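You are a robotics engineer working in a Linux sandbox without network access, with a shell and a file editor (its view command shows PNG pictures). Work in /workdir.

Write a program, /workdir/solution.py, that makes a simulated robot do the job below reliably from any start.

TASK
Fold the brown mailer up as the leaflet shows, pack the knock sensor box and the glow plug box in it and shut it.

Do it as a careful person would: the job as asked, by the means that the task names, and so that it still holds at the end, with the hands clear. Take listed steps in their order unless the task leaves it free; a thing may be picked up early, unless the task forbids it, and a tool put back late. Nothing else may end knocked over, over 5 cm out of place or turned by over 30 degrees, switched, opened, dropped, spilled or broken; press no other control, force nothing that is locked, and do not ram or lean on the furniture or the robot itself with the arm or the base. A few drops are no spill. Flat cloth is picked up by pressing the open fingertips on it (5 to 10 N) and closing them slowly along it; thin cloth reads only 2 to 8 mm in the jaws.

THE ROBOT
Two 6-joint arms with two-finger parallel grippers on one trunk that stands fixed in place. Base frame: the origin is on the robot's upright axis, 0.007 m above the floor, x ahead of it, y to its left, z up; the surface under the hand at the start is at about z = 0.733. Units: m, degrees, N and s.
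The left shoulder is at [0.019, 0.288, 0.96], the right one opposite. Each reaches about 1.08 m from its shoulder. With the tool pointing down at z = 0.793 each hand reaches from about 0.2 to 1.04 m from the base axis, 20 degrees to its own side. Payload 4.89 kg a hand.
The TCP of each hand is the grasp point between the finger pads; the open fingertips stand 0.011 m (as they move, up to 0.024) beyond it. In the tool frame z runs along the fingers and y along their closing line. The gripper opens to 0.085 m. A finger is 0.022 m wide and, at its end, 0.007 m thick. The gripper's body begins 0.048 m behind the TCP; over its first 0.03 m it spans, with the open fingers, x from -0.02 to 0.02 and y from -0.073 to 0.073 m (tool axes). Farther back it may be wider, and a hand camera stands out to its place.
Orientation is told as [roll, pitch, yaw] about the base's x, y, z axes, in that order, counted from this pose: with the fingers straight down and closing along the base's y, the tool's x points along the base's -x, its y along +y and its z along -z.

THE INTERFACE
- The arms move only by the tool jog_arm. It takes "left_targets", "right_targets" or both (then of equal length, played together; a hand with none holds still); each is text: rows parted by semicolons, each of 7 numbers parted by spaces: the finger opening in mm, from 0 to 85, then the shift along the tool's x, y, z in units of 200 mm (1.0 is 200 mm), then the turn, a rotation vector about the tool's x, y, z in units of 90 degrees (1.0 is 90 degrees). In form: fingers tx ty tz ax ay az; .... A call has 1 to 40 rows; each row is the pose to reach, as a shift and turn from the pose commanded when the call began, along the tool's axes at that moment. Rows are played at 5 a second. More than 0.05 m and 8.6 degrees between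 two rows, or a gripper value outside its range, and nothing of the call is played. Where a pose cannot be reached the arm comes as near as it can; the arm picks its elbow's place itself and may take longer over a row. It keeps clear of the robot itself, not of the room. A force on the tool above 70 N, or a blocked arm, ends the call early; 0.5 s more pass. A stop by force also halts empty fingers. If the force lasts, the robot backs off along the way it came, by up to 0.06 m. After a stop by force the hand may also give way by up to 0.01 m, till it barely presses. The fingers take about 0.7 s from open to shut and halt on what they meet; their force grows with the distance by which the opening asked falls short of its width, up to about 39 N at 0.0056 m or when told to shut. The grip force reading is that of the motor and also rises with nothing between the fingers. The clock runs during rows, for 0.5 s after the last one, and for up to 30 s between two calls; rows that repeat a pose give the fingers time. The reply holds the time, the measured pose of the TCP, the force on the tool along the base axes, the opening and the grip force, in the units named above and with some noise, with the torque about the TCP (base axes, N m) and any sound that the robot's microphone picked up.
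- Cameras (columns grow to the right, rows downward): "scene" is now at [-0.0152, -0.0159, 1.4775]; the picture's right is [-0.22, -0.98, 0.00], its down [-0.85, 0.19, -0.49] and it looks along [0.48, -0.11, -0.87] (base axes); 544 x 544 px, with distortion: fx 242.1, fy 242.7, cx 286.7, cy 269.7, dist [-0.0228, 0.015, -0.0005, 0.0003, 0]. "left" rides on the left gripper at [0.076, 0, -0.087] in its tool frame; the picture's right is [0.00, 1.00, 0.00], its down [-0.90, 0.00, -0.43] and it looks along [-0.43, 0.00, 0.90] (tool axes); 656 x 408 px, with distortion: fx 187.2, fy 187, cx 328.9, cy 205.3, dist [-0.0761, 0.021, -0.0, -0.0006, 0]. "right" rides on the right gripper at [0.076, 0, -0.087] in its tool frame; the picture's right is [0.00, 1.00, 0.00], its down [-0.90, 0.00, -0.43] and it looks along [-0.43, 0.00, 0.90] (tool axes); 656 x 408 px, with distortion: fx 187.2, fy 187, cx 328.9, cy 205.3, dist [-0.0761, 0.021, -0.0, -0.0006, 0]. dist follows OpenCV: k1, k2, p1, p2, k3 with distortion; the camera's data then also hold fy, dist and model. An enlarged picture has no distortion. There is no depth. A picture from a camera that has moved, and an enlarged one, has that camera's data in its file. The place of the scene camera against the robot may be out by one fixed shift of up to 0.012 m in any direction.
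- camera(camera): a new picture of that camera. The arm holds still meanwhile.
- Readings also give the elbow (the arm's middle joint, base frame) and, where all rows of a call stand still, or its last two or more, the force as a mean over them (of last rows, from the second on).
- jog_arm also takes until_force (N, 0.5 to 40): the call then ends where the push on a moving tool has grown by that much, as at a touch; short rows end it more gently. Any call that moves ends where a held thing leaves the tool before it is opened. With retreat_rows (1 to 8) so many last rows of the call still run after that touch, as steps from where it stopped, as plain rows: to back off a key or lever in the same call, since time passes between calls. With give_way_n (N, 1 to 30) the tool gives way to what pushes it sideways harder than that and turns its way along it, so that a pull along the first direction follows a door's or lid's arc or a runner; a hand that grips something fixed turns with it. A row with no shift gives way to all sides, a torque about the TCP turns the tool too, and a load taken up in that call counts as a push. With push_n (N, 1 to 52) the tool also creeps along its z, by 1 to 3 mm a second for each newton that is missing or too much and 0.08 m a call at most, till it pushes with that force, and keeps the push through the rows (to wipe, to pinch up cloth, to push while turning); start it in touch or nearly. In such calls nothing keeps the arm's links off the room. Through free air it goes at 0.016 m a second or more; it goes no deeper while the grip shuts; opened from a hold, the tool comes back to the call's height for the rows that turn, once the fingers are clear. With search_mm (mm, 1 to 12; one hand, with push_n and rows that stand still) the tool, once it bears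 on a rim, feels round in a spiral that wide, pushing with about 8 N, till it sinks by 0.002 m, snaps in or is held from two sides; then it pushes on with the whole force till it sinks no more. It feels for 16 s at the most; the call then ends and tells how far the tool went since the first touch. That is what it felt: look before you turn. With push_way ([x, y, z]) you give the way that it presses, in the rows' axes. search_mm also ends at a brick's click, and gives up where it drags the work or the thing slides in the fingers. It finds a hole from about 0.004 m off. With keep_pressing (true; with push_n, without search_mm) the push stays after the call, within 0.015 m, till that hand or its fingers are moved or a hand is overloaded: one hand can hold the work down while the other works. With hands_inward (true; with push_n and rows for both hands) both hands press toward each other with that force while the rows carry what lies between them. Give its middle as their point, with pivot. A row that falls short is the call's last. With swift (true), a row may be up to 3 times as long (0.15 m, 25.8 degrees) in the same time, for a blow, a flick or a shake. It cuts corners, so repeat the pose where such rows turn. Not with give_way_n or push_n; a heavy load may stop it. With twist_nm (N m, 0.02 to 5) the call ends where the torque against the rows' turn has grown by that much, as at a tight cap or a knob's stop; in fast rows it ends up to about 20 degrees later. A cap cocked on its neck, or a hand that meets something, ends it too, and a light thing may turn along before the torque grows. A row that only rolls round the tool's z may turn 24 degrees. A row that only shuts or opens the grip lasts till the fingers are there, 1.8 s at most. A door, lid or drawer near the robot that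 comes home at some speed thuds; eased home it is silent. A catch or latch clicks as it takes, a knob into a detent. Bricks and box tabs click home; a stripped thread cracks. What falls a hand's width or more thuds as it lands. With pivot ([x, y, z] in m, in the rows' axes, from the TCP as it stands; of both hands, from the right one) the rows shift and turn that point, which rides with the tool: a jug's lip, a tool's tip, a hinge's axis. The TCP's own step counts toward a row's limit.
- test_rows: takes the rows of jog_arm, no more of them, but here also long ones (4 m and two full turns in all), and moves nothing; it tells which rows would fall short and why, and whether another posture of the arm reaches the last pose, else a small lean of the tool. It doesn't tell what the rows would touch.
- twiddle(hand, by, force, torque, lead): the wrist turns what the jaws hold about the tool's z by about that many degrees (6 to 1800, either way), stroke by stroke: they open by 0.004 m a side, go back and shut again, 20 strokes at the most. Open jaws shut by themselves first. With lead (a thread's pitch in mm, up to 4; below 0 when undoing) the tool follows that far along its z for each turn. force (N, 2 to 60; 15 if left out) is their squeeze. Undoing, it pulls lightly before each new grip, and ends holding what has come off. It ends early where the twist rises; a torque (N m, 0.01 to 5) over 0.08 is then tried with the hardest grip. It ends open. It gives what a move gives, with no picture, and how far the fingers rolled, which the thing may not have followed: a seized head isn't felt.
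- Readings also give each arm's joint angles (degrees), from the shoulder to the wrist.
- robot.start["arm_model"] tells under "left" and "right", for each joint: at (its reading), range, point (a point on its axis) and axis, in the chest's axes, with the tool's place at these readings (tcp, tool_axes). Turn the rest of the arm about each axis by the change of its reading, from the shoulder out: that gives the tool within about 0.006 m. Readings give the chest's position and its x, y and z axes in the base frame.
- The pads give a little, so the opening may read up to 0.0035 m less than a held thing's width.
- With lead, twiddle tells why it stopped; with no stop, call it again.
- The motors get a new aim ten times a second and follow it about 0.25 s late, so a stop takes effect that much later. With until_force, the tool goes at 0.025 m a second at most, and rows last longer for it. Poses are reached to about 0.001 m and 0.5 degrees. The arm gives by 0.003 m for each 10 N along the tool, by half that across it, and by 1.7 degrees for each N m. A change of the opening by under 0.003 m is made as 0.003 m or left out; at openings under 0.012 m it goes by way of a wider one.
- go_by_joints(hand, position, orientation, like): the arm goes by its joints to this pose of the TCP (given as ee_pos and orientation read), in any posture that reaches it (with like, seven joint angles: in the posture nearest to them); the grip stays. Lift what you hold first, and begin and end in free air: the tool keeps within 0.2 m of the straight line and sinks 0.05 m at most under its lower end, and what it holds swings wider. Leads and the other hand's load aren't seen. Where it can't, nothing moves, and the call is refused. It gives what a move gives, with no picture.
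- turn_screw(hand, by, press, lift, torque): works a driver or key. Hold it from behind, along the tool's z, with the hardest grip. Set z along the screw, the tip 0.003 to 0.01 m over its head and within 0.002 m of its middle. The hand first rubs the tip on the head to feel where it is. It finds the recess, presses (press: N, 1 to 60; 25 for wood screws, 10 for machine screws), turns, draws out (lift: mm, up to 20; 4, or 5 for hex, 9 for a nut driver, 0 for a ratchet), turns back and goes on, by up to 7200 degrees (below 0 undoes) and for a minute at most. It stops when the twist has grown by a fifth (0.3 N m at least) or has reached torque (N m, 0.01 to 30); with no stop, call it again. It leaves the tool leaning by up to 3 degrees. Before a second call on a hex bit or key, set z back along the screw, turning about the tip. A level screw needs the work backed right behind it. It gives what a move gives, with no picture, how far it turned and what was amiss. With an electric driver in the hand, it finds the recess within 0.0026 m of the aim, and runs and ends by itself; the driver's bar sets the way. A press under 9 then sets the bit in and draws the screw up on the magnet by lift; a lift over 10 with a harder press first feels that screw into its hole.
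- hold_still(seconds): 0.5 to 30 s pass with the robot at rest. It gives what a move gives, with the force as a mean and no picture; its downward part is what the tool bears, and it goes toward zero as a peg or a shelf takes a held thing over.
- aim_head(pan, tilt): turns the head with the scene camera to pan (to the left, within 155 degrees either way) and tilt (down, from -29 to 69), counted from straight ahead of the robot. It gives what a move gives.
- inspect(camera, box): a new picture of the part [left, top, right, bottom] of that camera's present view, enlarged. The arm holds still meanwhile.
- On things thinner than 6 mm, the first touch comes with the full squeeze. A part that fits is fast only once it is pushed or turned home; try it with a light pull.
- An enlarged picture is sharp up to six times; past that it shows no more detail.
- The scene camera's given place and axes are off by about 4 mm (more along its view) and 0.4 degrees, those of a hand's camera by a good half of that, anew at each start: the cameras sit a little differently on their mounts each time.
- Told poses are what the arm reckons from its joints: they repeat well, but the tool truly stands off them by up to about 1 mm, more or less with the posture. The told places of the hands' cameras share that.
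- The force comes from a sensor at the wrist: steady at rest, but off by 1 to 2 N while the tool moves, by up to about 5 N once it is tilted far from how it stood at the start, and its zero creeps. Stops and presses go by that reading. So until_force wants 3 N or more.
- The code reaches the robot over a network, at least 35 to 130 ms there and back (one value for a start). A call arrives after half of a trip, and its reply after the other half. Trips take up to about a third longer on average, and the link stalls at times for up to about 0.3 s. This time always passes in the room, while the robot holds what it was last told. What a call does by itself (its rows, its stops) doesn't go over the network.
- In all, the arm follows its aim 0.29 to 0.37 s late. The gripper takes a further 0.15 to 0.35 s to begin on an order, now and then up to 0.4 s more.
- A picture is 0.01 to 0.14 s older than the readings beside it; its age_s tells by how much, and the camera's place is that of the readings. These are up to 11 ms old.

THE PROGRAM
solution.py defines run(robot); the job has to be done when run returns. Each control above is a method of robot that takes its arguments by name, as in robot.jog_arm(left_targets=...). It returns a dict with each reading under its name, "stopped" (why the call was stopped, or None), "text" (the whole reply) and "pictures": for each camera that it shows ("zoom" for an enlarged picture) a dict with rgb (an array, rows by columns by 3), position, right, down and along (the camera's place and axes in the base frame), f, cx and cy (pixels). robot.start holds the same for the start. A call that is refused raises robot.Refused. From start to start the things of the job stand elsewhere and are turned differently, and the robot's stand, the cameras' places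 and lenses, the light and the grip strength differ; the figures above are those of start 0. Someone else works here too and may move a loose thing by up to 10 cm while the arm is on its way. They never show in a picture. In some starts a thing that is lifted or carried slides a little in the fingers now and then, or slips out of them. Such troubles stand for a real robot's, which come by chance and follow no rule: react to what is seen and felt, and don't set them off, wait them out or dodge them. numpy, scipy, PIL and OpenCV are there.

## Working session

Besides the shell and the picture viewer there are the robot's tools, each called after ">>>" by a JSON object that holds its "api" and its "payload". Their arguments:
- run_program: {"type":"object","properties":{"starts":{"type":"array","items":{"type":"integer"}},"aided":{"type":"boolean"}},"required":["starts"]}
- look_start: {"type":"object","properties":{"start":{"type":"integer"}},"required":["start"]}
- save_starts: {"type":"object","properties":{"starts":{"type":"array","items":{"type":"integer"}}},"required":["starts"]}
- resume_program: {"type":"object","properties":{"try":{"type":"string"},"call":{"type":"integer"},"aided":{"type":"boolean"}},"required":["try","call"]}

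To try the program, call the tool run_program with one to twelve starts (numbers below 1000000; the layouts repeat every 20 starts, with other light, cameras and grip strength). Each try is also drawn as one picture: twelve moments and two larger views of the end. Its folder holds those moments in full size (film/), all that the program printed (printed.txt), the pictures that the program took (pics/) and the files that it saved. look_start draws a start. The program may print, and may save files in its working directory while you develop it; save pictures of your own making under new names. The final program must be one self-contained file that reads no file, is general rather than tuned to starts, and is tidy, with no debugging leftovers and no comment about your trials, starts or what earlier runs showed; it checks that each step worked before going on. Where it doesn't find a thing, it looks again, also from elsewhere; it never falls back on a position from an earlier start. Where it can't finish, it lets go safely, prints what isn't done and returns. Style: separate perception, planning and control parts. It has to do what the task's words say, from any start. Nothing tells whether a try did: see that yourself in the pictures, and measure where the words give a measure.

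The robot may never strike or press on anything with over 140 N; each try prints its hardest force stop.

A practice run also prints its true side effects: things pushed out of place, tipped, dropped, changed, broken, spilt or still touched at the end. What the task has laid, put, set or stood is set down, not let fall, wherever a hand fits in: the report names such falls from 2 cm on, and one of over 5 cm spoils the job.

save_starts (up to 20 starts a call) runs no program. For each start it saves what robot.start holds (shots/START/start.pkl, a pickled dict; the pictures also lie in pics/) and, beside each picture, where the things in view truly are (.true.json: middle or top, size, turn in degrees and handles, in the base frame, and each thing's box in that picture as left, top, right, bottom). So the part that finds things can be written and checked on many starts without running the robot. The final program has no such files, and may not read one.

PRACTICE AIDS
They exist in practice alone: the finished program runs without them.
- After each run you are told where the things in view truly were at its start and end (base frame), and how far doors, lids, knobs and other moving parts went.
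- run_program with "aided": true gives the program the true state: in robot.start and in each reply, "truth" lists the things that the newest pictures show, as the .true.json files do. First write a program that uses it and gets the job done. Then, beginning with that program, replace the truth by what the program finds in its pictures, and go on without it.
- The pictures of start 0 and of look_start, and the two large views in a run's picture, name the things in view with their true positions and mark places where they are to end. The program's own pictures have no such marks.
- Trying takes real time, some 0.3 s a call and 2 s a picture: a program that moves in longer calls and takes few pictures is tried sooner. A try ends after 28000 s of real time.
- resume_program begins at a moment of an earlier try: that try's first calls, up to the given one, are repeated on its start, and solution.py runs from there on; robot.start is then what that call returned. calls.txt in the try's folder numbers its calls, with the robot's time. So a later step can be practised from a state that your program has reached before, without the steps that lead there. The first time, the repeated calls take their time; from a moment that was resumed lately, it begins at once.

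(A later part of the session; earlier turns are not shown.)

View /workdir/v/a.png

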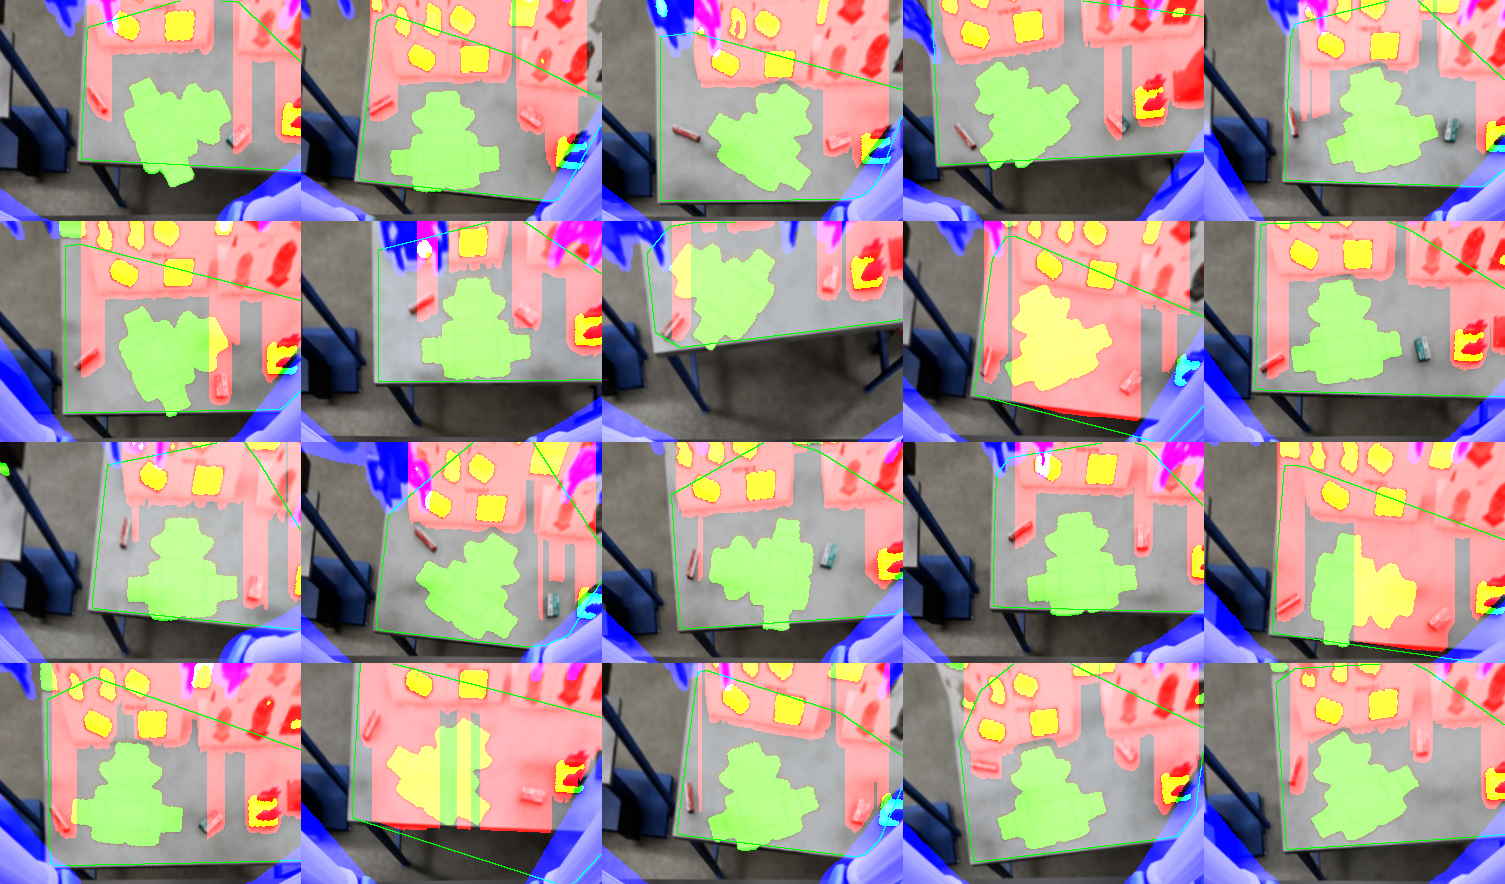

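```bash
cd /workdir && cat src/a_geometry.py && cat src/b_perception.py
```

```text
"""Fold the brown mailer, pack the knock sensor box and the glow plug box in it and shut it.

Lengths are in mm, angles in degrees, forces in N. The mailer's frame lies on the bench under
the middle of its base: X toward its right wall, Y toward its lid, Z up.
"""
import re
from collections import namedtuple

import cv2
import numpy as np
from scipy import ndimage
from scipy.optimize import least_squares
from scipy.spatial import ConvexHull
from scipy.spatial.transform import Rotation

# =============================================================================================
# Geometry: frames, the robot, the mailer and the boxes
# =============================================================================================

HANDS = ("left", "right")
EX, EY, EZ = np.eye(3)


class Trouble(Exception):
    """A step did not work."""


def vec(*values):
    return np.array(values, float)


def sin(angle):
    return np.sin(np.radians(angle))


def cos(angle):
    return np.cos(np.radians(angle))


def bearing(x, y):
    return float(np.degrees(np.arctan2(y, x)))


def wrap(angle, period=360):
    return (angle + period / 2) % period - period / 2


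def rot(axis, angle):
    return cv2.Rodrigues(np.radians(angle) * np.asarray(axis, float))[0]


def rectangle(x0, x1, y0, y1):
    return [(x0, y0), (x1, y0), (x1, y1), (x0, y1)]


def prism(outline, bottom, top):
    return np.array([(x, y, z) for z in (bottom, top) for x, y in outline], float)


class Frame:
    """An upright frame in the robot's base frame."""

    def __init__(self, origin, yaw):
        self.origin, self.yaw, self.axes = vec(*origin), yaw, rot(EZ, yaw)

    def to_base(self, points):
        return self.origin + np.asarray(points, float) @ self.axes.T

    def to_local(self, points):
        return (np.asarray(points, float) - self.origin) @ self.axes

    def apart(self, other, radius=100):
        """About how far a point at this radius moves from one frame to the other."""
        turn = np.radians(abs(wrap(other.yaw - self.yaw)))
        return np.linalg.norm((other.origin - self.origin)[:2]) + radius * turn


class Pose(namedtuple("Pose", "tcp axes gap")):
    """A hand's place and tool axes in the base frame, and the opening of its fingers."""

    def shifted(self, shift):
        return self._replace(tcp=self.tcp + shift)

    def raised(self, height):
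        return self.shifted(height * EZ)

    def drawn_back(self, distance):
        return self.shifted(-distance * self.axes[:, 2])

    def opened(self, gap):
        return self._replace(gap=gap)

    def tip(self, edge=(0, 0)):
        return self.tcp + self.axes @ vec(*edge, tip_length(self.gap))


def tip_length(gap):
    """How far the fingertips stand beyond the TCP."""
    return np.sqrt(57.49 ** 2 - (gap / 2 - 5.7) ** 2) - 33


def tool(camera, lean=0, toward=0):
    """Axes of a downward tool with its camera at one bearing, its body leaning toward another."""
    return rot((-sin(toward), cos(toward), 0), lean) @ rot(EZ, camera - 180) @ np.diag([-1.0, 1, -1])


def joint_axes(model, angles):
    """Points (m, from the chest) and directions of an arm's joint axes, and its TCP."""
    turn, shift, points, axes = np.eye(3), np.zeros(3), [], []
    for point, axis, at, angle in zip(model["point"], model["axis"], model["at"], angles):
        points.append(turn @ point + shift)
        axes.append(turn @ axis)
        step = rot(axes[-1], angle - at)
        turn, shift = step @ turn, step @ (shift - points[-1]) + points[-1]
    return np.array(points), np.array(axes), turn @ model["tcp"] + shift


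CARD = 3.0                        # thickness; the creases lie in its middle
HALF_X, HALF_Y = 88.2, 56.5       # the base, crease to crease
WALL, RIM, INNER = 63.0, 6.8, 61.5
EAR_X, EAR = 84.8, 52.5
LID, TUCK = 109.4, 56.6
WING_X = 77.1
TOP = WALL + CARD / 2             # height of the creases at the top of the walls

Panel = namedtuple("Panel", "parent crease outward outline")


def cut_panels():
    """The panels of the flat blank, each after the one that it hangs on."""
    lid, tuck = HALF_Y + WALL, HALF_Y + WALL + LID
    rim, inner = HALF_X + WALL, HALF_X + WALL + RIM
    corner = [(52 + 20 * cos(a), tuck + TUCK - 20 + 20 * sin(a)) for a in (0, 30, 60, 90)]
    panels = {
        "base": Panel(None, (0, 0), (1, 0), rectangle(-HALF_X, HALF_X, -HALF_Y, HALF_Y)),
        "front wall": Panel("base", (0, -HALF_Y), (0, -1), rectangle(-EAR_X, EAR_X, -lid, -HALF_Y)),
        "back wall": Panel("base", (0, HALF_Y), (0, 1), rectangle(-EAR_X, EAR_X, HALF_Y, lid)),
        "lid": Panel("back wall", (0, lid), (0, 1), rectangle(-WING_X, WING_X, lid, tuck)),
        "tuck": Panel("lid", (0, tuck), (0, 1),
                      [(-72, tuck), (72, tuck)] + corner + [(-x, y) for x, y in corner[::-1]]),
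    }
    ear = [(0, 3), (EAR, 3), (EAR, 46.5), (26, 61), (0, 61)]
    wing = [(0, 4), (10, 6), (24, 13), (37, 26), (54, 48), (54, 84), (0, 102)]
    for side, s in zip(HANDS, (-1, 1)):
        for name, parent, x, outline in (
                ("front ear", "front wall", EAR_X, [(EAR_X + w, -HALF_Y - h) for w, h in ear]),
                ("back ear", "back wall", EAR_X, [(EAR_X + w, HALF_Y + h) for w, h in ear]),
                ("wing", "lid", WING_X, [(WING_X + w, lid + h) for w, h in wing]),
                ("outer wall", "base", HALF_X, rectangle(HALF_X, rim, -57, 57)),
                ("rim", side + " outer wall", rim, rectangle(rim, inner, -53, 53)),
                ("inner wall", side + " rim", inner,
                 [(inner, -53), (inner + INNER, -50.5), (inner + INNER, 50.5), (inner, 53)])):
            panels[f"{side} {name}"] = Panel(parent, (s * x, 0), (s, 0), [(s * u, v) for u, v in outline])
    return panels


PANELS = cut_panels()
PRISMS = {name: prism(panel.outline, 0, CARD) for name, panel in PANELS.items()}


class Mailer(namedtuple("Mailer", "frame folds")):
    """Where the mailer lies and how far each panel is folded from flat."""

    def folded(self, folds):
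        return Mailer(self.frame, {**self.folds, **folds})

    def corners(self):
        """The corners of every panel in the base frame."""
        places = {None: (self.frame.axes, self.frame.origin)}
        for name, panel in PANELS.items():
            axes, origin = places[panel.parent]
            crease = vec(*panel.crease, CARD / 2)
            turn = rot((panel.outward[1], -panel.outward[0], 0), self.folds.get(name, 0))
            places[name] = axes @ turn, origin + axes @ (crease - turn @ crease)
        return [PRISMS[name] @ places[name][0].T + places[name][1] for name in PANELS]


Carton = namedtuple("Carton", "name length width height hue packed_y")
CARTONS = (Carton("knock sensor box", 85, 45, 18, 178, 11),
           Carton("glow plug box", 105, 24, 21, 358, -26))


# =============================================================================================
# Perception
# =============================================================================================

class Grid:
    """A level raster in the base frame; rows grow with x, columns with y."""

    def __init__(self, centre, half, cell):
        self.corner, self.cell = vec(*centre[:2]) - half, cell
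        self.shape = tuple(int(2 * h / cell) + 1 for h in np.broadcast_to(half, 2))

    def points(self, z):
        places = self.corner + self.cell * np.indices(self.shape).transpose(1, 2, 0)
        return np.dstack([places, np.full(self.shape, z)])

    def pixels(self, points):
        return ((np.asarray(points)[..., :2] - self.corner) / self.cell)[..., ::-1]

    def fill(self, shapes):
        return fill_hulls(self.shape, [self.pixels(shape) for shape in shapes])

    def distance_to(self, mask):
        return ndimage.distance_transform_edt(~mask) * self.cell if mask.any() else np.full(self.shape, 1e3)

    def read(self, raster, points):
        return sample(raster, self.pixels(points))


def sample(image, pixels):
    return ndimage.map_coordinates(np.asarray(image, np.float32), [pixels[..., 1], pixels[..., 0]],
                                   order=1, mode="nearest")


def fill_hulls(shape, pixel_sets):
    mask = np.zeros(shape, np.uint8)
    for pixels in pixel_sets:
        cv2.fillConvexPoly(mask, cv2.convexHull(np.round(pixels * 16).astype(np.int32)), 1, shift=4)
    return mask > 0


def morph(mask, operation, radius):
    size = 2 * int(round(radius)) + 1
    disc = cv2.getStructuringElement(cv2.MORPH_ELLIPSE, (size, size))
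    return cv2.morphologyEx(mask.astype(np.uint8), operation, disc) > 0


def patches(mask, least):
    """The connected parts of a mask that have at least so many pixels, the largest first."""
    labels, count = ndimage.label(mask, np.ones((3, 3)))
    sizes = np.bincount(labels.ravel(), minlength=count + 1)[1:]
    return [labels == i + 1 for i in np.argsort(-sizes) if sizes[i] >= least]


def contrast(colour):
    """The largest step in any colour channel around each pixel."""
    return cv2.morphologyEx(colour, cv2.MORPH_GRADIENT, np.ones((3, 3))).max(2)


def arm_spheres(joints, axes, hand):
    """Rows of x, y, z and radius that cover an arm and its gripper."""
    def on_tool(*point):
        return hand.tcp + hand.axes @ point

    upper_end = joints[3] + axes[1] * ((joints[1] - joints[3]) @ axes[1])
    chain = [joints[0], joints[1], upper_end, *joints[3:], on_tool(0, 0, -110)]
    rods = list(zip(chain, chain[1:], (85, 75, 85, 65, 66, 62, 52)))
    rods += [(on_tool(-40, 0, -100), on_tool(82, 0, -100), 32), (on_tool(0, -52, -60), on_tool(0, 52, -60), 25)]
    for s in (-1, 1):
        root = on_tool(0, s * (hand.gap / 2 + 14), tip_length(hand.gap) - 48)
        rods += [(on_tool(0, s * 45, -55), root, 22), (root, hand.tip((0, s * (hand.gap / 2 + 8))), 14)]
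    return np.array([(*point, radius) for start, end, radius in rods
                     for point in np.linspace(start, end, int(3 * np.linalg.norm(end - start) / radius) + 2)])


class Camera:
    """The camera of a picture; a correction takes it from a frame as it saw it to the true one."""

    def __init__(self, picture, correction=None):
        self.position = 1000 * vec(*picture["position"])
        self.axes = np.array([picture[name] for name in ("right", "down", "along")], float)
        self.focal = vec(picture["f"], picture.get("fy", picture["f"]))
        self.centre = vec(picture["cx"], picture["cy"])
        self.k1, self.k2 = picture.get("dist", (0, 0))[:2]
        self.shape = picture["rgb"].shape[:2]
        if correction:
            seen, true = correction
            self.position = true.to_base(seen.to_local(self.position))
            self.axes = self.axes @ rot(EZ, true.yaw - seen.yaw).T

    def project(self, points):
        local = (points - self.position) @ self.axes.T
        flat = local[..., :2] / np.maximum(local[..., 2:], 10)
        square = np.minimum((flat ** 2).sum(-1, keepdims=True), 4)
        return self.centre + self.focal * flat * (1 + self.k1 * square + self.k2 * square ** 2)

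    def pixel_size(self, point):
        return (point - self.position) @ self.axes[2] / self.focal[0]

    def window(self, points):
        """The box of the picture's own proportions that holds these points."""
        pixels, size = self.project(points), vec(*self.shape[::-1])
        half = size * np.clip((np.ptp(pixels, axis=0) / size).max(), 0.17, 0.98) / 2
        middle = np.clip((pixels.min(0) + pixels.max(0)) / 2, half, size - half)
        return [int(v) for v in (*(middle - half), *(middle + half))]

    def shadow(self, points, z):
        """Where the sight lines through these points meet the level z."""
        rays = points - self.position
        return self.position + rays * (z - self.position[2]) / rays[:, 2:]


class View(Camera):
    """A picture, its colours scaled so that the bench is (1, 1, 1), with masks of card and of the arms."""

    def __init__(self, picture, spheres, correction=None):
        super().__init__(picture, correction)
        self.hidden = self.cover(spheres)
        colour = cv2.GaussianBlur(np.asarray(picture["rgb"], np.float32), (0, 0), 0.8)
        self.colour = colour / self.bench_colour(colour[~self.hidden][::7])
        red, green, blue = cv2.split(self.colour)
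        tan = ((red - blue) / np.sqrt(red + blue + 0.05) > 0.14) & (green - blue > 0.25 * (red - blue))
        self.card = ndimage.binary_fill_holes(morph(morph(tan, cv2.MORPH_OPEN, 1), cv2.MORPH_CLOSE, 1))

    def cover(self, spheres):
        mask = np.zeros(self.shape, np.uint8)
        for centre, radius, pixel in zip(spheres[:, :3], spheres[:, 3], self.project(spheres[:, :3])):
            ray = centre - self.position
            slant = ray @ self.axes[2] / np.linalg.norm(ray)
            if slant > 0.4 and np.linalg.norm(ray) > 2 * radius:
                size = radius / self.pixel_size(centre) / np.sqrt(slant)
                cv2.circle(mask, tuple(int(v) for v in pixel), int(size) + 1, 1, -1)
        if mask.mean() > 0.97:
            raise Trouble("the arms hide the view")
        return mask > 0

    @staticmethod
    def bench_colour(pixels):
        pale = pixels[pixels.min(1) >= np.percentile(pixels.min(1), 85)]
        shade = pixels / np.median(pale, axis=0)
        return np.median(pixels[(shade.min(1) > 0.7) & (np.ptp(shade, axis=1) < 0.08)], axis=0)

    def from_above(self, image, grid, z, outside=0):
        pixels = self.project(grid.points(z)).astype(np.float32)
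        return cv2.remap(np.asarray(image, np.float32), pixels, None, cv2.INTER_LINEAR, borderValue=outside)

    def silhouette(self, mailer):
        return fill_hulls(self.shape, [self.project(corners) for corners in mailer.corners()])


def edge_weights(spacing=4):
    """The matrix that turns the panels' corners into points along all their edges."""
    total, first, rows = sum(map(len, PRISMS.values())), 0, []
    for corners in PRISMS.values():
        count = len(corners) // 2
        for start in range(2 * count):
            end = start - start % count + (start + 1) % count
            steps = int(np.linalg.norm(corners[end] - corners[start]) / spacing) + 1
            for share in (np.arange(steps) + 0.5) / steps:
                rows.append(np.zeros(total))
                rows[-1][[first + start, first + end]] = 1 - share, share
        first += 2 * count
    return np.array(rows)


EDGE_WEIGHTS = edge_weights()


def outline_weights(view, mailer):
    """The rows of EDGE_WEIGHTS that lie on the mailer's outline and in plain view."""
    corners = mailer.corners()
    pixels = view.project(EDGE_WEIGHTS @ np.vstack(corners))
    keep = (sample(view.hidden, pixels) == 0) & ((pixels > 3) & (pixels < vec(*view.shape[::-1]) - 4)).all(1)
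    for panel in corners:
        sides = ConvexHull(view.project(panel), qhull_options="QJ").equations
        keep &= (pixels @ sides[:, :2].T + sides[:, 2]).max(1) > -0.3
    return EDGE_WEIGHTS[keep]


def agreement(view, mailer):
    """Card pixels that the mailer would cover, less the other pixels that it would cover."""
    covered = view.silhouette(mailer) & ~view.hidden
    return 2 * np.count_nonzero(covered & view.card) - np.count_nonzero(covered)


def scan_fold(view, mailer, name, angles, margin=40):
    """The angle of one fold that suits the view; the expected one unless another is better by so many mm2."""
    expected = mailer.folds.get(name, 0)
    area = view.pixel_size(mailer.frame.origin) ** 2
    scores = {a: area * agreement(view, mailer.folded({name: a})) for a in (expected, *angles)}
    return min((a for a in scores if scores[a] >= max(scores.values()) - margin), key=lambda a: abs(a - expected))


def search_mailer(view, mailer, turns):
    """The mailer, shifted anywhere in the view and turned by one of these angles, where it suits best."""
    origin = mailer.frame.origin
    scene, stamp = Grid(origin, 720, 4), Grid(origin, 360, 4)
    evidence = view.from_above(np.where(view.hidden, 0, 2 * view.card - 1), scene, origin[2])
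    found = []
    for turn in turns:
        turned = mailer._replace(frame=Frame(origin, mailer.frame.yaw + turn))
        inside = stamp.fill([view.shadow(corners, origin[2]) for corners in turned.corners()])
        template = 2 * inside.astype(np.float32) - morph(inside, cv2.MORPH_DILATE, 3)
        _, score, _, (column, row) = cv2.minMaxLoc(cv2.matchTemplate(evidence, template, cv2.TM_CCORR))
        shift = scene.corner + scene.cell * vec(row, column) - stamp.corner
        found.append((score, Frame(origin + (*shift, 0), turned.frame.yaw)))
    return mailer._replace(frame=max(found, key=lambda entry: entry[0])[1])


def fit_mailer(view, mailer, loose=None, free_height=False):
    """Fits the mailer's outline to the card in a view.

    loose gives the spread of the folds that may be off. Returns the mailer and the share of
    its outline that lies on an edge of the card.
    """
    loose = loose or {}
    distance = view.pixel_size(mailer.frame.origin) * np.where(
        view.card, 0.5 - ndimage.distance_transform_edt(view.card),
        ndimage.distance_transform_edt(~view.card) - 0.5).astype(np.float32)
    spread = vec(15, 15, 25 if free_height else 0, 6, *loose.values())

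    def changed(change):
        change = change * spread
        folds = {name: mailer.folds.get(name, 0) + by for name, by in zip(loose, change[4:])}
        return Mailer(Frame(mailer.frame.origin + change[:3], mailer.frame.yaw + change[3]), {**mailer.folds, **folds})

    def misses(change, weights):
        return sample(distance, view.project(weights @ np.vstack(changed(change).corners())))

    def residuals(change, weights, tolerance):
        miss = misses(change, weights)
        return np.r_[np.sign(miss) * np.sqrt(np.log1p((miss / tolerance) ** 2)), 1.5 * change]

    best = np.zeros(len(spread))
    for tolerance in (8, 4, 2, 1.5, 1.5):
        weights = outline_weights(view, changed(best))
        if len(weights) < 40:
            return mailer, 0.0
        best = least_squares(residuals, best, args=(weights, tolerance), max_nfev=12, ftol=1e-4).x
    return changed(best), float(np.mean(abs(misses(best, weights)) < 2.5))


def find_carton(view, carton, grid, bench_z):
    """The frame of a box that lies on the bench (X along it), or None."""
    z = bench_z + carton.height / 2
    colour = view.from_above(view.colour, grid, z)
    hue, saturation, value = cv2.split(cv2.cvtColor(colour, cv2.COLOR_RGB2HSV))
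    inked = (abs(wrap(hue - carton.hue)) < 18) & (saturation * value > 0.15) & (saturation > 0.22)
    other = view.from_above(view.hidden, grid, z, outside=1) > 0.5
    for patch in patches(view.from_above(view.card, grid, z) > 0.5, 600 / grid.cell ** 2):
        other |= patch
    marked = inked | ((view.from_above(contrast(view.colour), grid, z) > 0.13) & (grid.distance_to(other) > 7))
    found = []
    for ink in patches(morph(inked, cv2.MORPH_CLOSE, 6 / grid.cell), 350 / grid.cell ** 2):
        body = morph(marked & (grid.distance_to(ink) < 0.55 * carton.width), cv2.MORPH_CLOSE, 5 / grid.cell)
        cells = np.argwhere(patches(body | ink, 1)[0]).astype(np.float32)
        middle, sides, angle = cv2.minAreaRect(cells * grid.cell)
        excess = vec(max(sides) - carton.length, min(sides) - carton.width)
        if -8 < excess.min() and excess.max() < 36:
            found.append((abs(excess - 10).sum(),
                          Frame((*(grid.corner + middle), bench_z), angle + 90 * (sides[1] > sides[0]))))
    return min(found, key=lambda entry: entry[0])[1] if found else None


class Bench:
    """How far each place is from the bench's edge and from whatever else stands on it."""

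    def __init__(self, view, mailer, cartons):
        z = mailer.frame.origin[2]
        grid = self.grid = Grid((600, 0), (440, 600), 4)
        colour = view.from_above(view.colour, grid, z)
        known = grid.fill([view.shadow(corners, z) for corners in mailer.corners() + cartons])
        known = grid.distance_to(known | (view.from_above(view.hidden, grid, z, outside=1) > 0.5)) < 18
        steps = cv2.dilate(contrast(cv2.blur(view.colour.mean(2), (2, 2))[..., None].repeat(2, 2)), np.ones((2, 2)))
        bare = (colour.min(2) > 0.68) & (np.ptp(colour, axis=2) < 0.1) & (view.from_above(steps, grid, z) < 0.07)
        beside = grid.distance_to(grid.fill(mailer.corners())) < 40
        top = [np.argwhere(patch) for patch in patches(morph(bare, cv2.MORPH_OPEN, 2), 60) if (patch & beside).any()]
        if not top:
            raise Trouble("the bench top is not in view")
        self.inside = grid.distance_to(~fill_hulls(grid.shape, [np.vstack(top)[:, ::-1]])) + 6
        taken = np.zeros(grid.shape, bool)
        for patch in patches(~bare & ~known & (self.inside > 24), 40):
            taken |= patch & (view.from_above(steps, grid, z) >= 0.07)
        self.room = grid.distance_to(np.logical_or.accumulate(taken, axis=0))
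```

```bash
cd /workdir && cat dev/lib0.py
```

```text
import time,json,re
import numpy as np
import cv2
from scipy.spatial.transform import Rotation as Rot, Slerp
np.set_printoptions(precision=1,suppress=True,linewidth=200)
T0=time.time()
def out(*a):
    with open('log.txt','a') as f: print(*a,file=f)
DOWN=np.diag([-1.,1.,-1.])
def rot(axis,deg):
    a={'x':[1,0,0],'y':[0,1,0],'z':[0,0,1]}[axis] if isinstance(axis,str) else np.asarray(axis,float)/np.linalg.norm(axis)
    return Rot.from_rotvec(np.radians(deg)*np.asarray(a,float)).as_matrix()
def V(*a): return np.array(a,float)
class Pose:
    def __init__(s,p,R,g): s.p=np.array(p,float);s.R=np.array(R);s.g=g
def tipz(g):
    y=g/2-5.7
    return np.sqrt(57.49**2-y*y)-44+11
class Bot:
    """mm units"""
    def __init__(s,robot):
        s.r=robot;s.last=robot.start;s.T={};s.model=robot.start.get('arm_model') or AM
        s.note(robot.start)
        s.cmd={h:s.meas(h) for h in('left','right')}
        for h in s.cmd:
            g=s.cmd[h].g; s.cmd[h].g=0 if g<4 else min(85,round(g))
    def note(s,r):
        s.n=getattr(s,'n',-1)+1
        if 'left_ee_pos' in r: s.last=r
        s.new=set();s.heard=getattr(s,'heard','')+' '.join(l for l in r.get('text','').split('\n') if l.startswith('heard'))
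        for t in r.get('truth') or []:
            s.T[t['name']]=t;s.new.add(t['name'])
        return r
    def meas(s,h):
        r=s.last
        return Pose(np.array(r[h+'_ee_pos'])*1000,Rot.from_euler('xyz',r[h+'_orientation'],degrees=True).as_matrix()@DOWN,r[h+'_finger_gap']*1000)
    def force(s,h): return np.array(s.last.get(h+'_mean force',s.last[h+'_wrist_force']))
    def text(s,h,rows):
        c=s.cmd[h]
        return ';'.join('%.2f '%np.clip(q.g,0,85)+' '.join('%.5f'%v for v in np.r_[c.R.T@(q.p-c.p)/200,Rot.from_matrix(c.R.T@q.R).as_rotvec(degrees=True)/90]) for q in rows)
    def rows(s,paths,step,turn):
        out={h:[] for h in paths};n=max(len(p) for p in paths.values())
        cur={h:s.cmd[h] for h in paths}
        for i in range(n):
            nx={h:p[min(i,len(p)-1)] for h,p in paths.items()}
            k=1
            for h in paths:
                k=max(k,np.linalg.norm(nx[h].p-cur[h].p)/step,np.degrees(Rot.from_matrix(cur[h].R.T@nx[h].R).magnitude())/turn)
            k=int(np.ceil(k-1e-9))
            for h in paths:
                a,b=cur[h],nx[h];rv=Rot.from_matrix(a.R.T@b.R).as_rotvec()
                for j in range(1,k+1):
                    t=j/k;out[h].append(Pose(a.p+(b.p-a.p)*t,a.R@Rot.from_rotvec(rv*t).as_matrix(),a.g+(b.g-a.g)*t))
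            cur=nx
        return out
    def move(s,left=None,right=None,step=40,turn=8,wait=0,**kw):
        paths={h:(p if isinstance(p,list) else [p]) for h,p in(('left',left),('right',right)) if p is not None}
        rows=s.rows(paths,step,turn)
        for h in rows: rows[h]+=[rows[h][-1]]*wait
        while len(next(iter(rows.values()))):
            r=s.note(s.r.jog_arm(**{h+'_targets':s.text(h,rows[h][:40]) for h in rows},**kw));done=40
            extra=[l for l in r['text'].split('\n') if not l.startswith(('left_','right_','chest','head','time_s','left joints allow','right joints allow'))]
            if extra and extra[0]: out('   >>',[e[:110] for e in extra])
            if 'out of reach' in r['text']: raise SystemExit
            if r['stopped']:
                old=dict(s.cmd);done=int(re.search(r'row (\d+)',r['text']).group(1));n=len(next(iter(rows.values())))
                for h in s.cmd:
                    m=s.meas(h);s.cmd[h]=Pose(m.p,m.R,s.cmd[h].g)
                if 'left the tool' not in r['text']: raise SystemExit
                for h in old: rows.setdefault(h,[old[h]]*n)
                done=min(done,n-1)
            else:
                for h in rows: s.cmd[h]=rows[h][:40][-1]
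            rows={h:v[done:] for h,v in rows.items()}
        for h in s.cmd:
            if np.linalg.norm(s.force(h))<3.5 and np.linalg.norm(s.meas(h).p-s.cmd[h].p)>2.2: out('   sync',h,s.meas(h).p-s.cmd[h].p);sync(s,h)
        return r
    def frame(s):
        m=s.T['brown mailer'];s.M=rot('z',m['yaw']);s.o=V(m['centre'][0],m['centre'][1],m['foot_top_z'][0])*1000
    def at(s,tip,R,g=0,off=(0,0)):
        R=s.M@R
        return Pose(s.o+s.M@V(*tip)-R@V(off[0],off[1],tipz(g)),R,g)
    def tip(s,h,off=(0,0)):
        m=s.meas(h);return s.M.T@(m.p+m.R@V(off[0],off[1],tipz(m.g))-s.o)
    def angles(s):
        m=s.T['brown mailer']
        return ' '.join('%s=%.0f'%(''.join(w[0] for w in n.split()[2:]),t['now']) for n,t in sorted(s.T.items()) if n in s.new and 'now' in t and n.startswith('brown') and abs(t['now'])>0.5)+' | %s %s %s'%(s.M.T@(np.array(m['centre'])*1000-s.o),m['yaw'],m['tilt'])
    def log(s,tag=''):
        out(tag,'#%d'%s.n,'t=%.0f/%.0f'%(s.last['time_s'],time.time()-T0),'L',s.tip('left'),s.M.T@s.force('left'),'R',s.tip('right'),s.M.T@s.force('right'),s.angles())
    def zoom(s,c=(0,40,40),half=230,cam='scene'):
        if not hasattr(s,'cam') or cam!='scene':
            P=s.note(s.r.camera(camera=cam))['pictures'][cam]
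            if cam=='scene': s.cam=P
        else: P=s.cam
        d=(s.o+s.M@V(*c))/1000-P['position'];z=d@P['along'];u=P['cx']+P['f']*(d@P['right'])/z;v=P['cy']+P['f']*(d@P['down'])/z;w=half/1000*P['f']/z
        H,W=P['rgb'].shape[:2]
        return s.note(s.r.inspect(camera=cam,box=[max(0,int(u-w*W/H)),max(0,int(v-w)),min(W,int(u+w*W/H)),min(H,int(v+w))]))
def ori(cam,lean=0,toward=0):
    """camera side azimuth; body leans toward azimuth"""
    return rot([-np.sin(np.radians(toward)),np.cos(np.radians(toward)),0],lean)@rot('z',cam-180)@DOWN
def sin(a): return np.sin(np.radians(a))
def cos(a): return np.cos(np.radians(a))

class Side:
    """poses written for the right-hand side, mirrored for the left"""
    def __init__(s,b,sg): s.b=b;s.sg=sg;s.w='right' if sg>0 else 'left';s.h='left' if sg>0 else 'right'
    def at(s,tip,o,g=0,off=(0,0)):
        R=ori(*o) if isinstance(o,tuple) else o
        if s.sg<0: R=np.diag([-1,1,1])@R@np.diag([1,-1,1]);tip=V(*tip)*V(-1,1,1);off=(off[0],-off[1])
        return s.b.at(tip,R,g,off)
    def work(s,p,**k): return s.b.move(**{s.w:p},**k)
    def hold(s,p,**k): return s.b.move(**{s.h:p},**k)
    def both(s,w,h,**k): return s.b.move(**{s.w:w,s.h:h},**k)
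def up(p,dz,g=None): return Pose(p.p+V(0,0,dz),p.R,p.g if g is None else g)
def save(b):
    out('STATE',b.n,json.dumps({'o':b.o.round(2).tolist(),'yaw':round(float(np.degrees(np.arctan2(b.M[1,0],b.M[0,0]))),2)}))
def fine_frame(b):
    P={'back wall':(0,56.5),'front wall':(0,-56.5),'left outer wall':(-88.2,0),'right outer wall':(88.2,0)}
    b.frame()
    A=[(0,0)];B=[b.o[:2]];yaw=b.T['brown mailer']['yaw'];ys=[]
    for n in b.new:
        k=n[13:];t=b.T[n]
        if k in P: A.append(P[k]);B.append(np.array(t['pivot'][:2])*1000)
    A=np.array(A,float);B=np.array(B);o=(B-A@b.M[:2,:2].T).mean(0)
    num=den=0
    for n in b.new:
        k=n[13:];t=b.T[n]
        for key in('centre','pivot'):
            if key not in t: continue
            q=b.M[:2,:2].T@(np.array(t[key][:2])*1000-o)
            if k.endswith(('er wall','wall top')): num+=q[0]*q[1];den+=q[0]**2
            if k in('back wall','front wall','lid','tuck flap'): num-=q[0]*q[1];den+=q[1]**2
    b.o[:2]=o;b.M=rot('z',yaw+np.degrees(num/(den+3000)))

def compliance(b,h):
    m=b.model[h];q=b.last[h+'_joint angles'];R=np.eye(3);t=np.zeros(3);P=[];A=[]
    for i in range(7):
        p=R@m['point'][i]+t;a=R@m['axis'][i];P.append(p);A.append(a)
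        D=Rot.from_rotvec(a*np.radians(q[i]-m['at'][i])).as_matrix();R=D@R;t=D@(t-p)+p
    J=np.cross(A,R@m['tcp']+t-np.array(P))
    return J.T@np.diag([.47,.43,0,.28,.07,-.37,0])@J+.27*np.eye(3)
def load(b,h,pose,F): return Pose(pose.p+compliance(b,h)@b.M@V(*F),pose.R,pose.g)
def _mir(s,v): return V(*v)*V(s.sg,1,1)
Side.m=_mir
Side.lw=lambda s,p,F: load(s.b,s.w,p,s.m(F))
Side.lh=lambda s,p,F: load(s.b,s.h,p,s.m(F))
Side.tip=lambda s,off=(0,0): s.m(s.b.tip(s.w,(off[0],off[1]*s.sg)))
Side.force=lambda s: s.m(s.b.M.T@s.b.force(s.w))
def ang(b,n): return b.T['brown mailer '+n]['now']

AM={'left': {'at': [1.32, 18.45, 0.0, 80.21, 98.67, 90.07, 1.37], 'point': [[0.06, 0.42, 0.0], [0.0568, 0.282, 0.0], [0.0568, 0.282, 0.0], [0.1943, 0.4099, 0.4032], [0.5817, 0.401, 0.3441], [0.5788, 0.274, 0.3441], [0.6788, 0.2719, 0.2442]], 'axis': [[0.0, 0.0, -1.0], [0.023, 0.9997, 0.0], [0.0, 0.0, 0.0], [0.023, 0.9997, 0.0], [-0.023, -0.9997, 0.0], [0.9997, -0.023, 0.0002], [-0.0002, -0.0013, 1.0]], 'tcp': [0.6788, 0.2721, 0.1021]}, 'right': {'at': [10.01, 13.51, 0.0, 86.82, 100.34, 89.99, 10.02], 'point': [[0.06, -0.42, 0.0], [0.036, -0.2841, 0.0], [0.036, -0.2841, 0.0], [0.1566, -0.3958, 0.4132], [0.5363, -0.3288, 0.3429], [0.5142, -0.2037, 0.3429], [0.6127, -0.1863, 0.2429]], 'axis': [[0.0, 0.0, 1.0], [-0.1739, 0.9848, 0.0], [0.0, 0.0, 0.0], [-0.1739, 0.9848, 0.0], [0.1739, -0.9848, 0.0], [-0.9848, -0.1739, -0.0001], [0.0001, 0.0002, -1.0]], 'tcp': [0.6127, -0.1863, 0.1009]}}
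AM={h:{k:np.array(v) for k,v in m.items()} for h,m in AM.items()}

def press(S,H,F,h=None):
    b=S.b;h=h or S.h;F=S.m(F)
    b.move(**{h:[H,load(b,h,H,F*1.05)]},step=8,wait=2)
    for i in range(2):
        e=F+b.M.T@b.force(h)
        if np.linalg.norm(e)<4: break
        b.move(**{h:load(b,h,b.cmd[h],np.clip(e,-15,15)*1.15)},wait=2)
def restore(b,o,yaw):
    b.o=V(*o);b.M=rot('z',yaw)
def _log(s,tag=''):
    t=''
    if not hasattr(s,'seen'): s.seen={}
    for h in('left','right'):
        p,f=s.tip(h),s.M.T@s.force(h);o=s.seen.get(h)
        if o is None or np.abs(p-o[0]).max()>.8 or np.abs(f-o[1]).max()>2.5:
            s.seen[h]=(p,f);t+=' %s(%.1f %.1f %.1f)'%(h[0].upper(),*p)+('F(%.0f %.0f %.0f)'%tuple(f) if np.abs(f).max()>1 else '')
    m=s.T['brown mailer'];c=s.M.T@(np.array(m['centre'])*1000-s.o)
    for k,v in [(''.join(w[0] for w in n.split()[2:]),x['now']) for n,x in sorted(s.T.items()) if 'now' in x and n.startswith('brown')]+[('x',c[0]),('y',c[1]),('z',c[2]-2),('yaw',m['yaw']),('tilt',m['tilt'])]:
        if abs(v-s.seen.get(k,0))>=1: s.seen[k]=v;t+=' %s=%.0f'%(k,v)
    out(tag,'#%d'%s.n+t)
Bot.log=_log

def resumed(b):
    for h in b.cmd:
        f=b.force(h)
        if np.linalg.norm(f)>5: b.cmd[h].p-=1.1*compliance(b,h)@f
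def sync(b,h):
    m=b.meas(h);b.cmd[h]=Pose(m.p,m.R,b.cmd[h].g)
```

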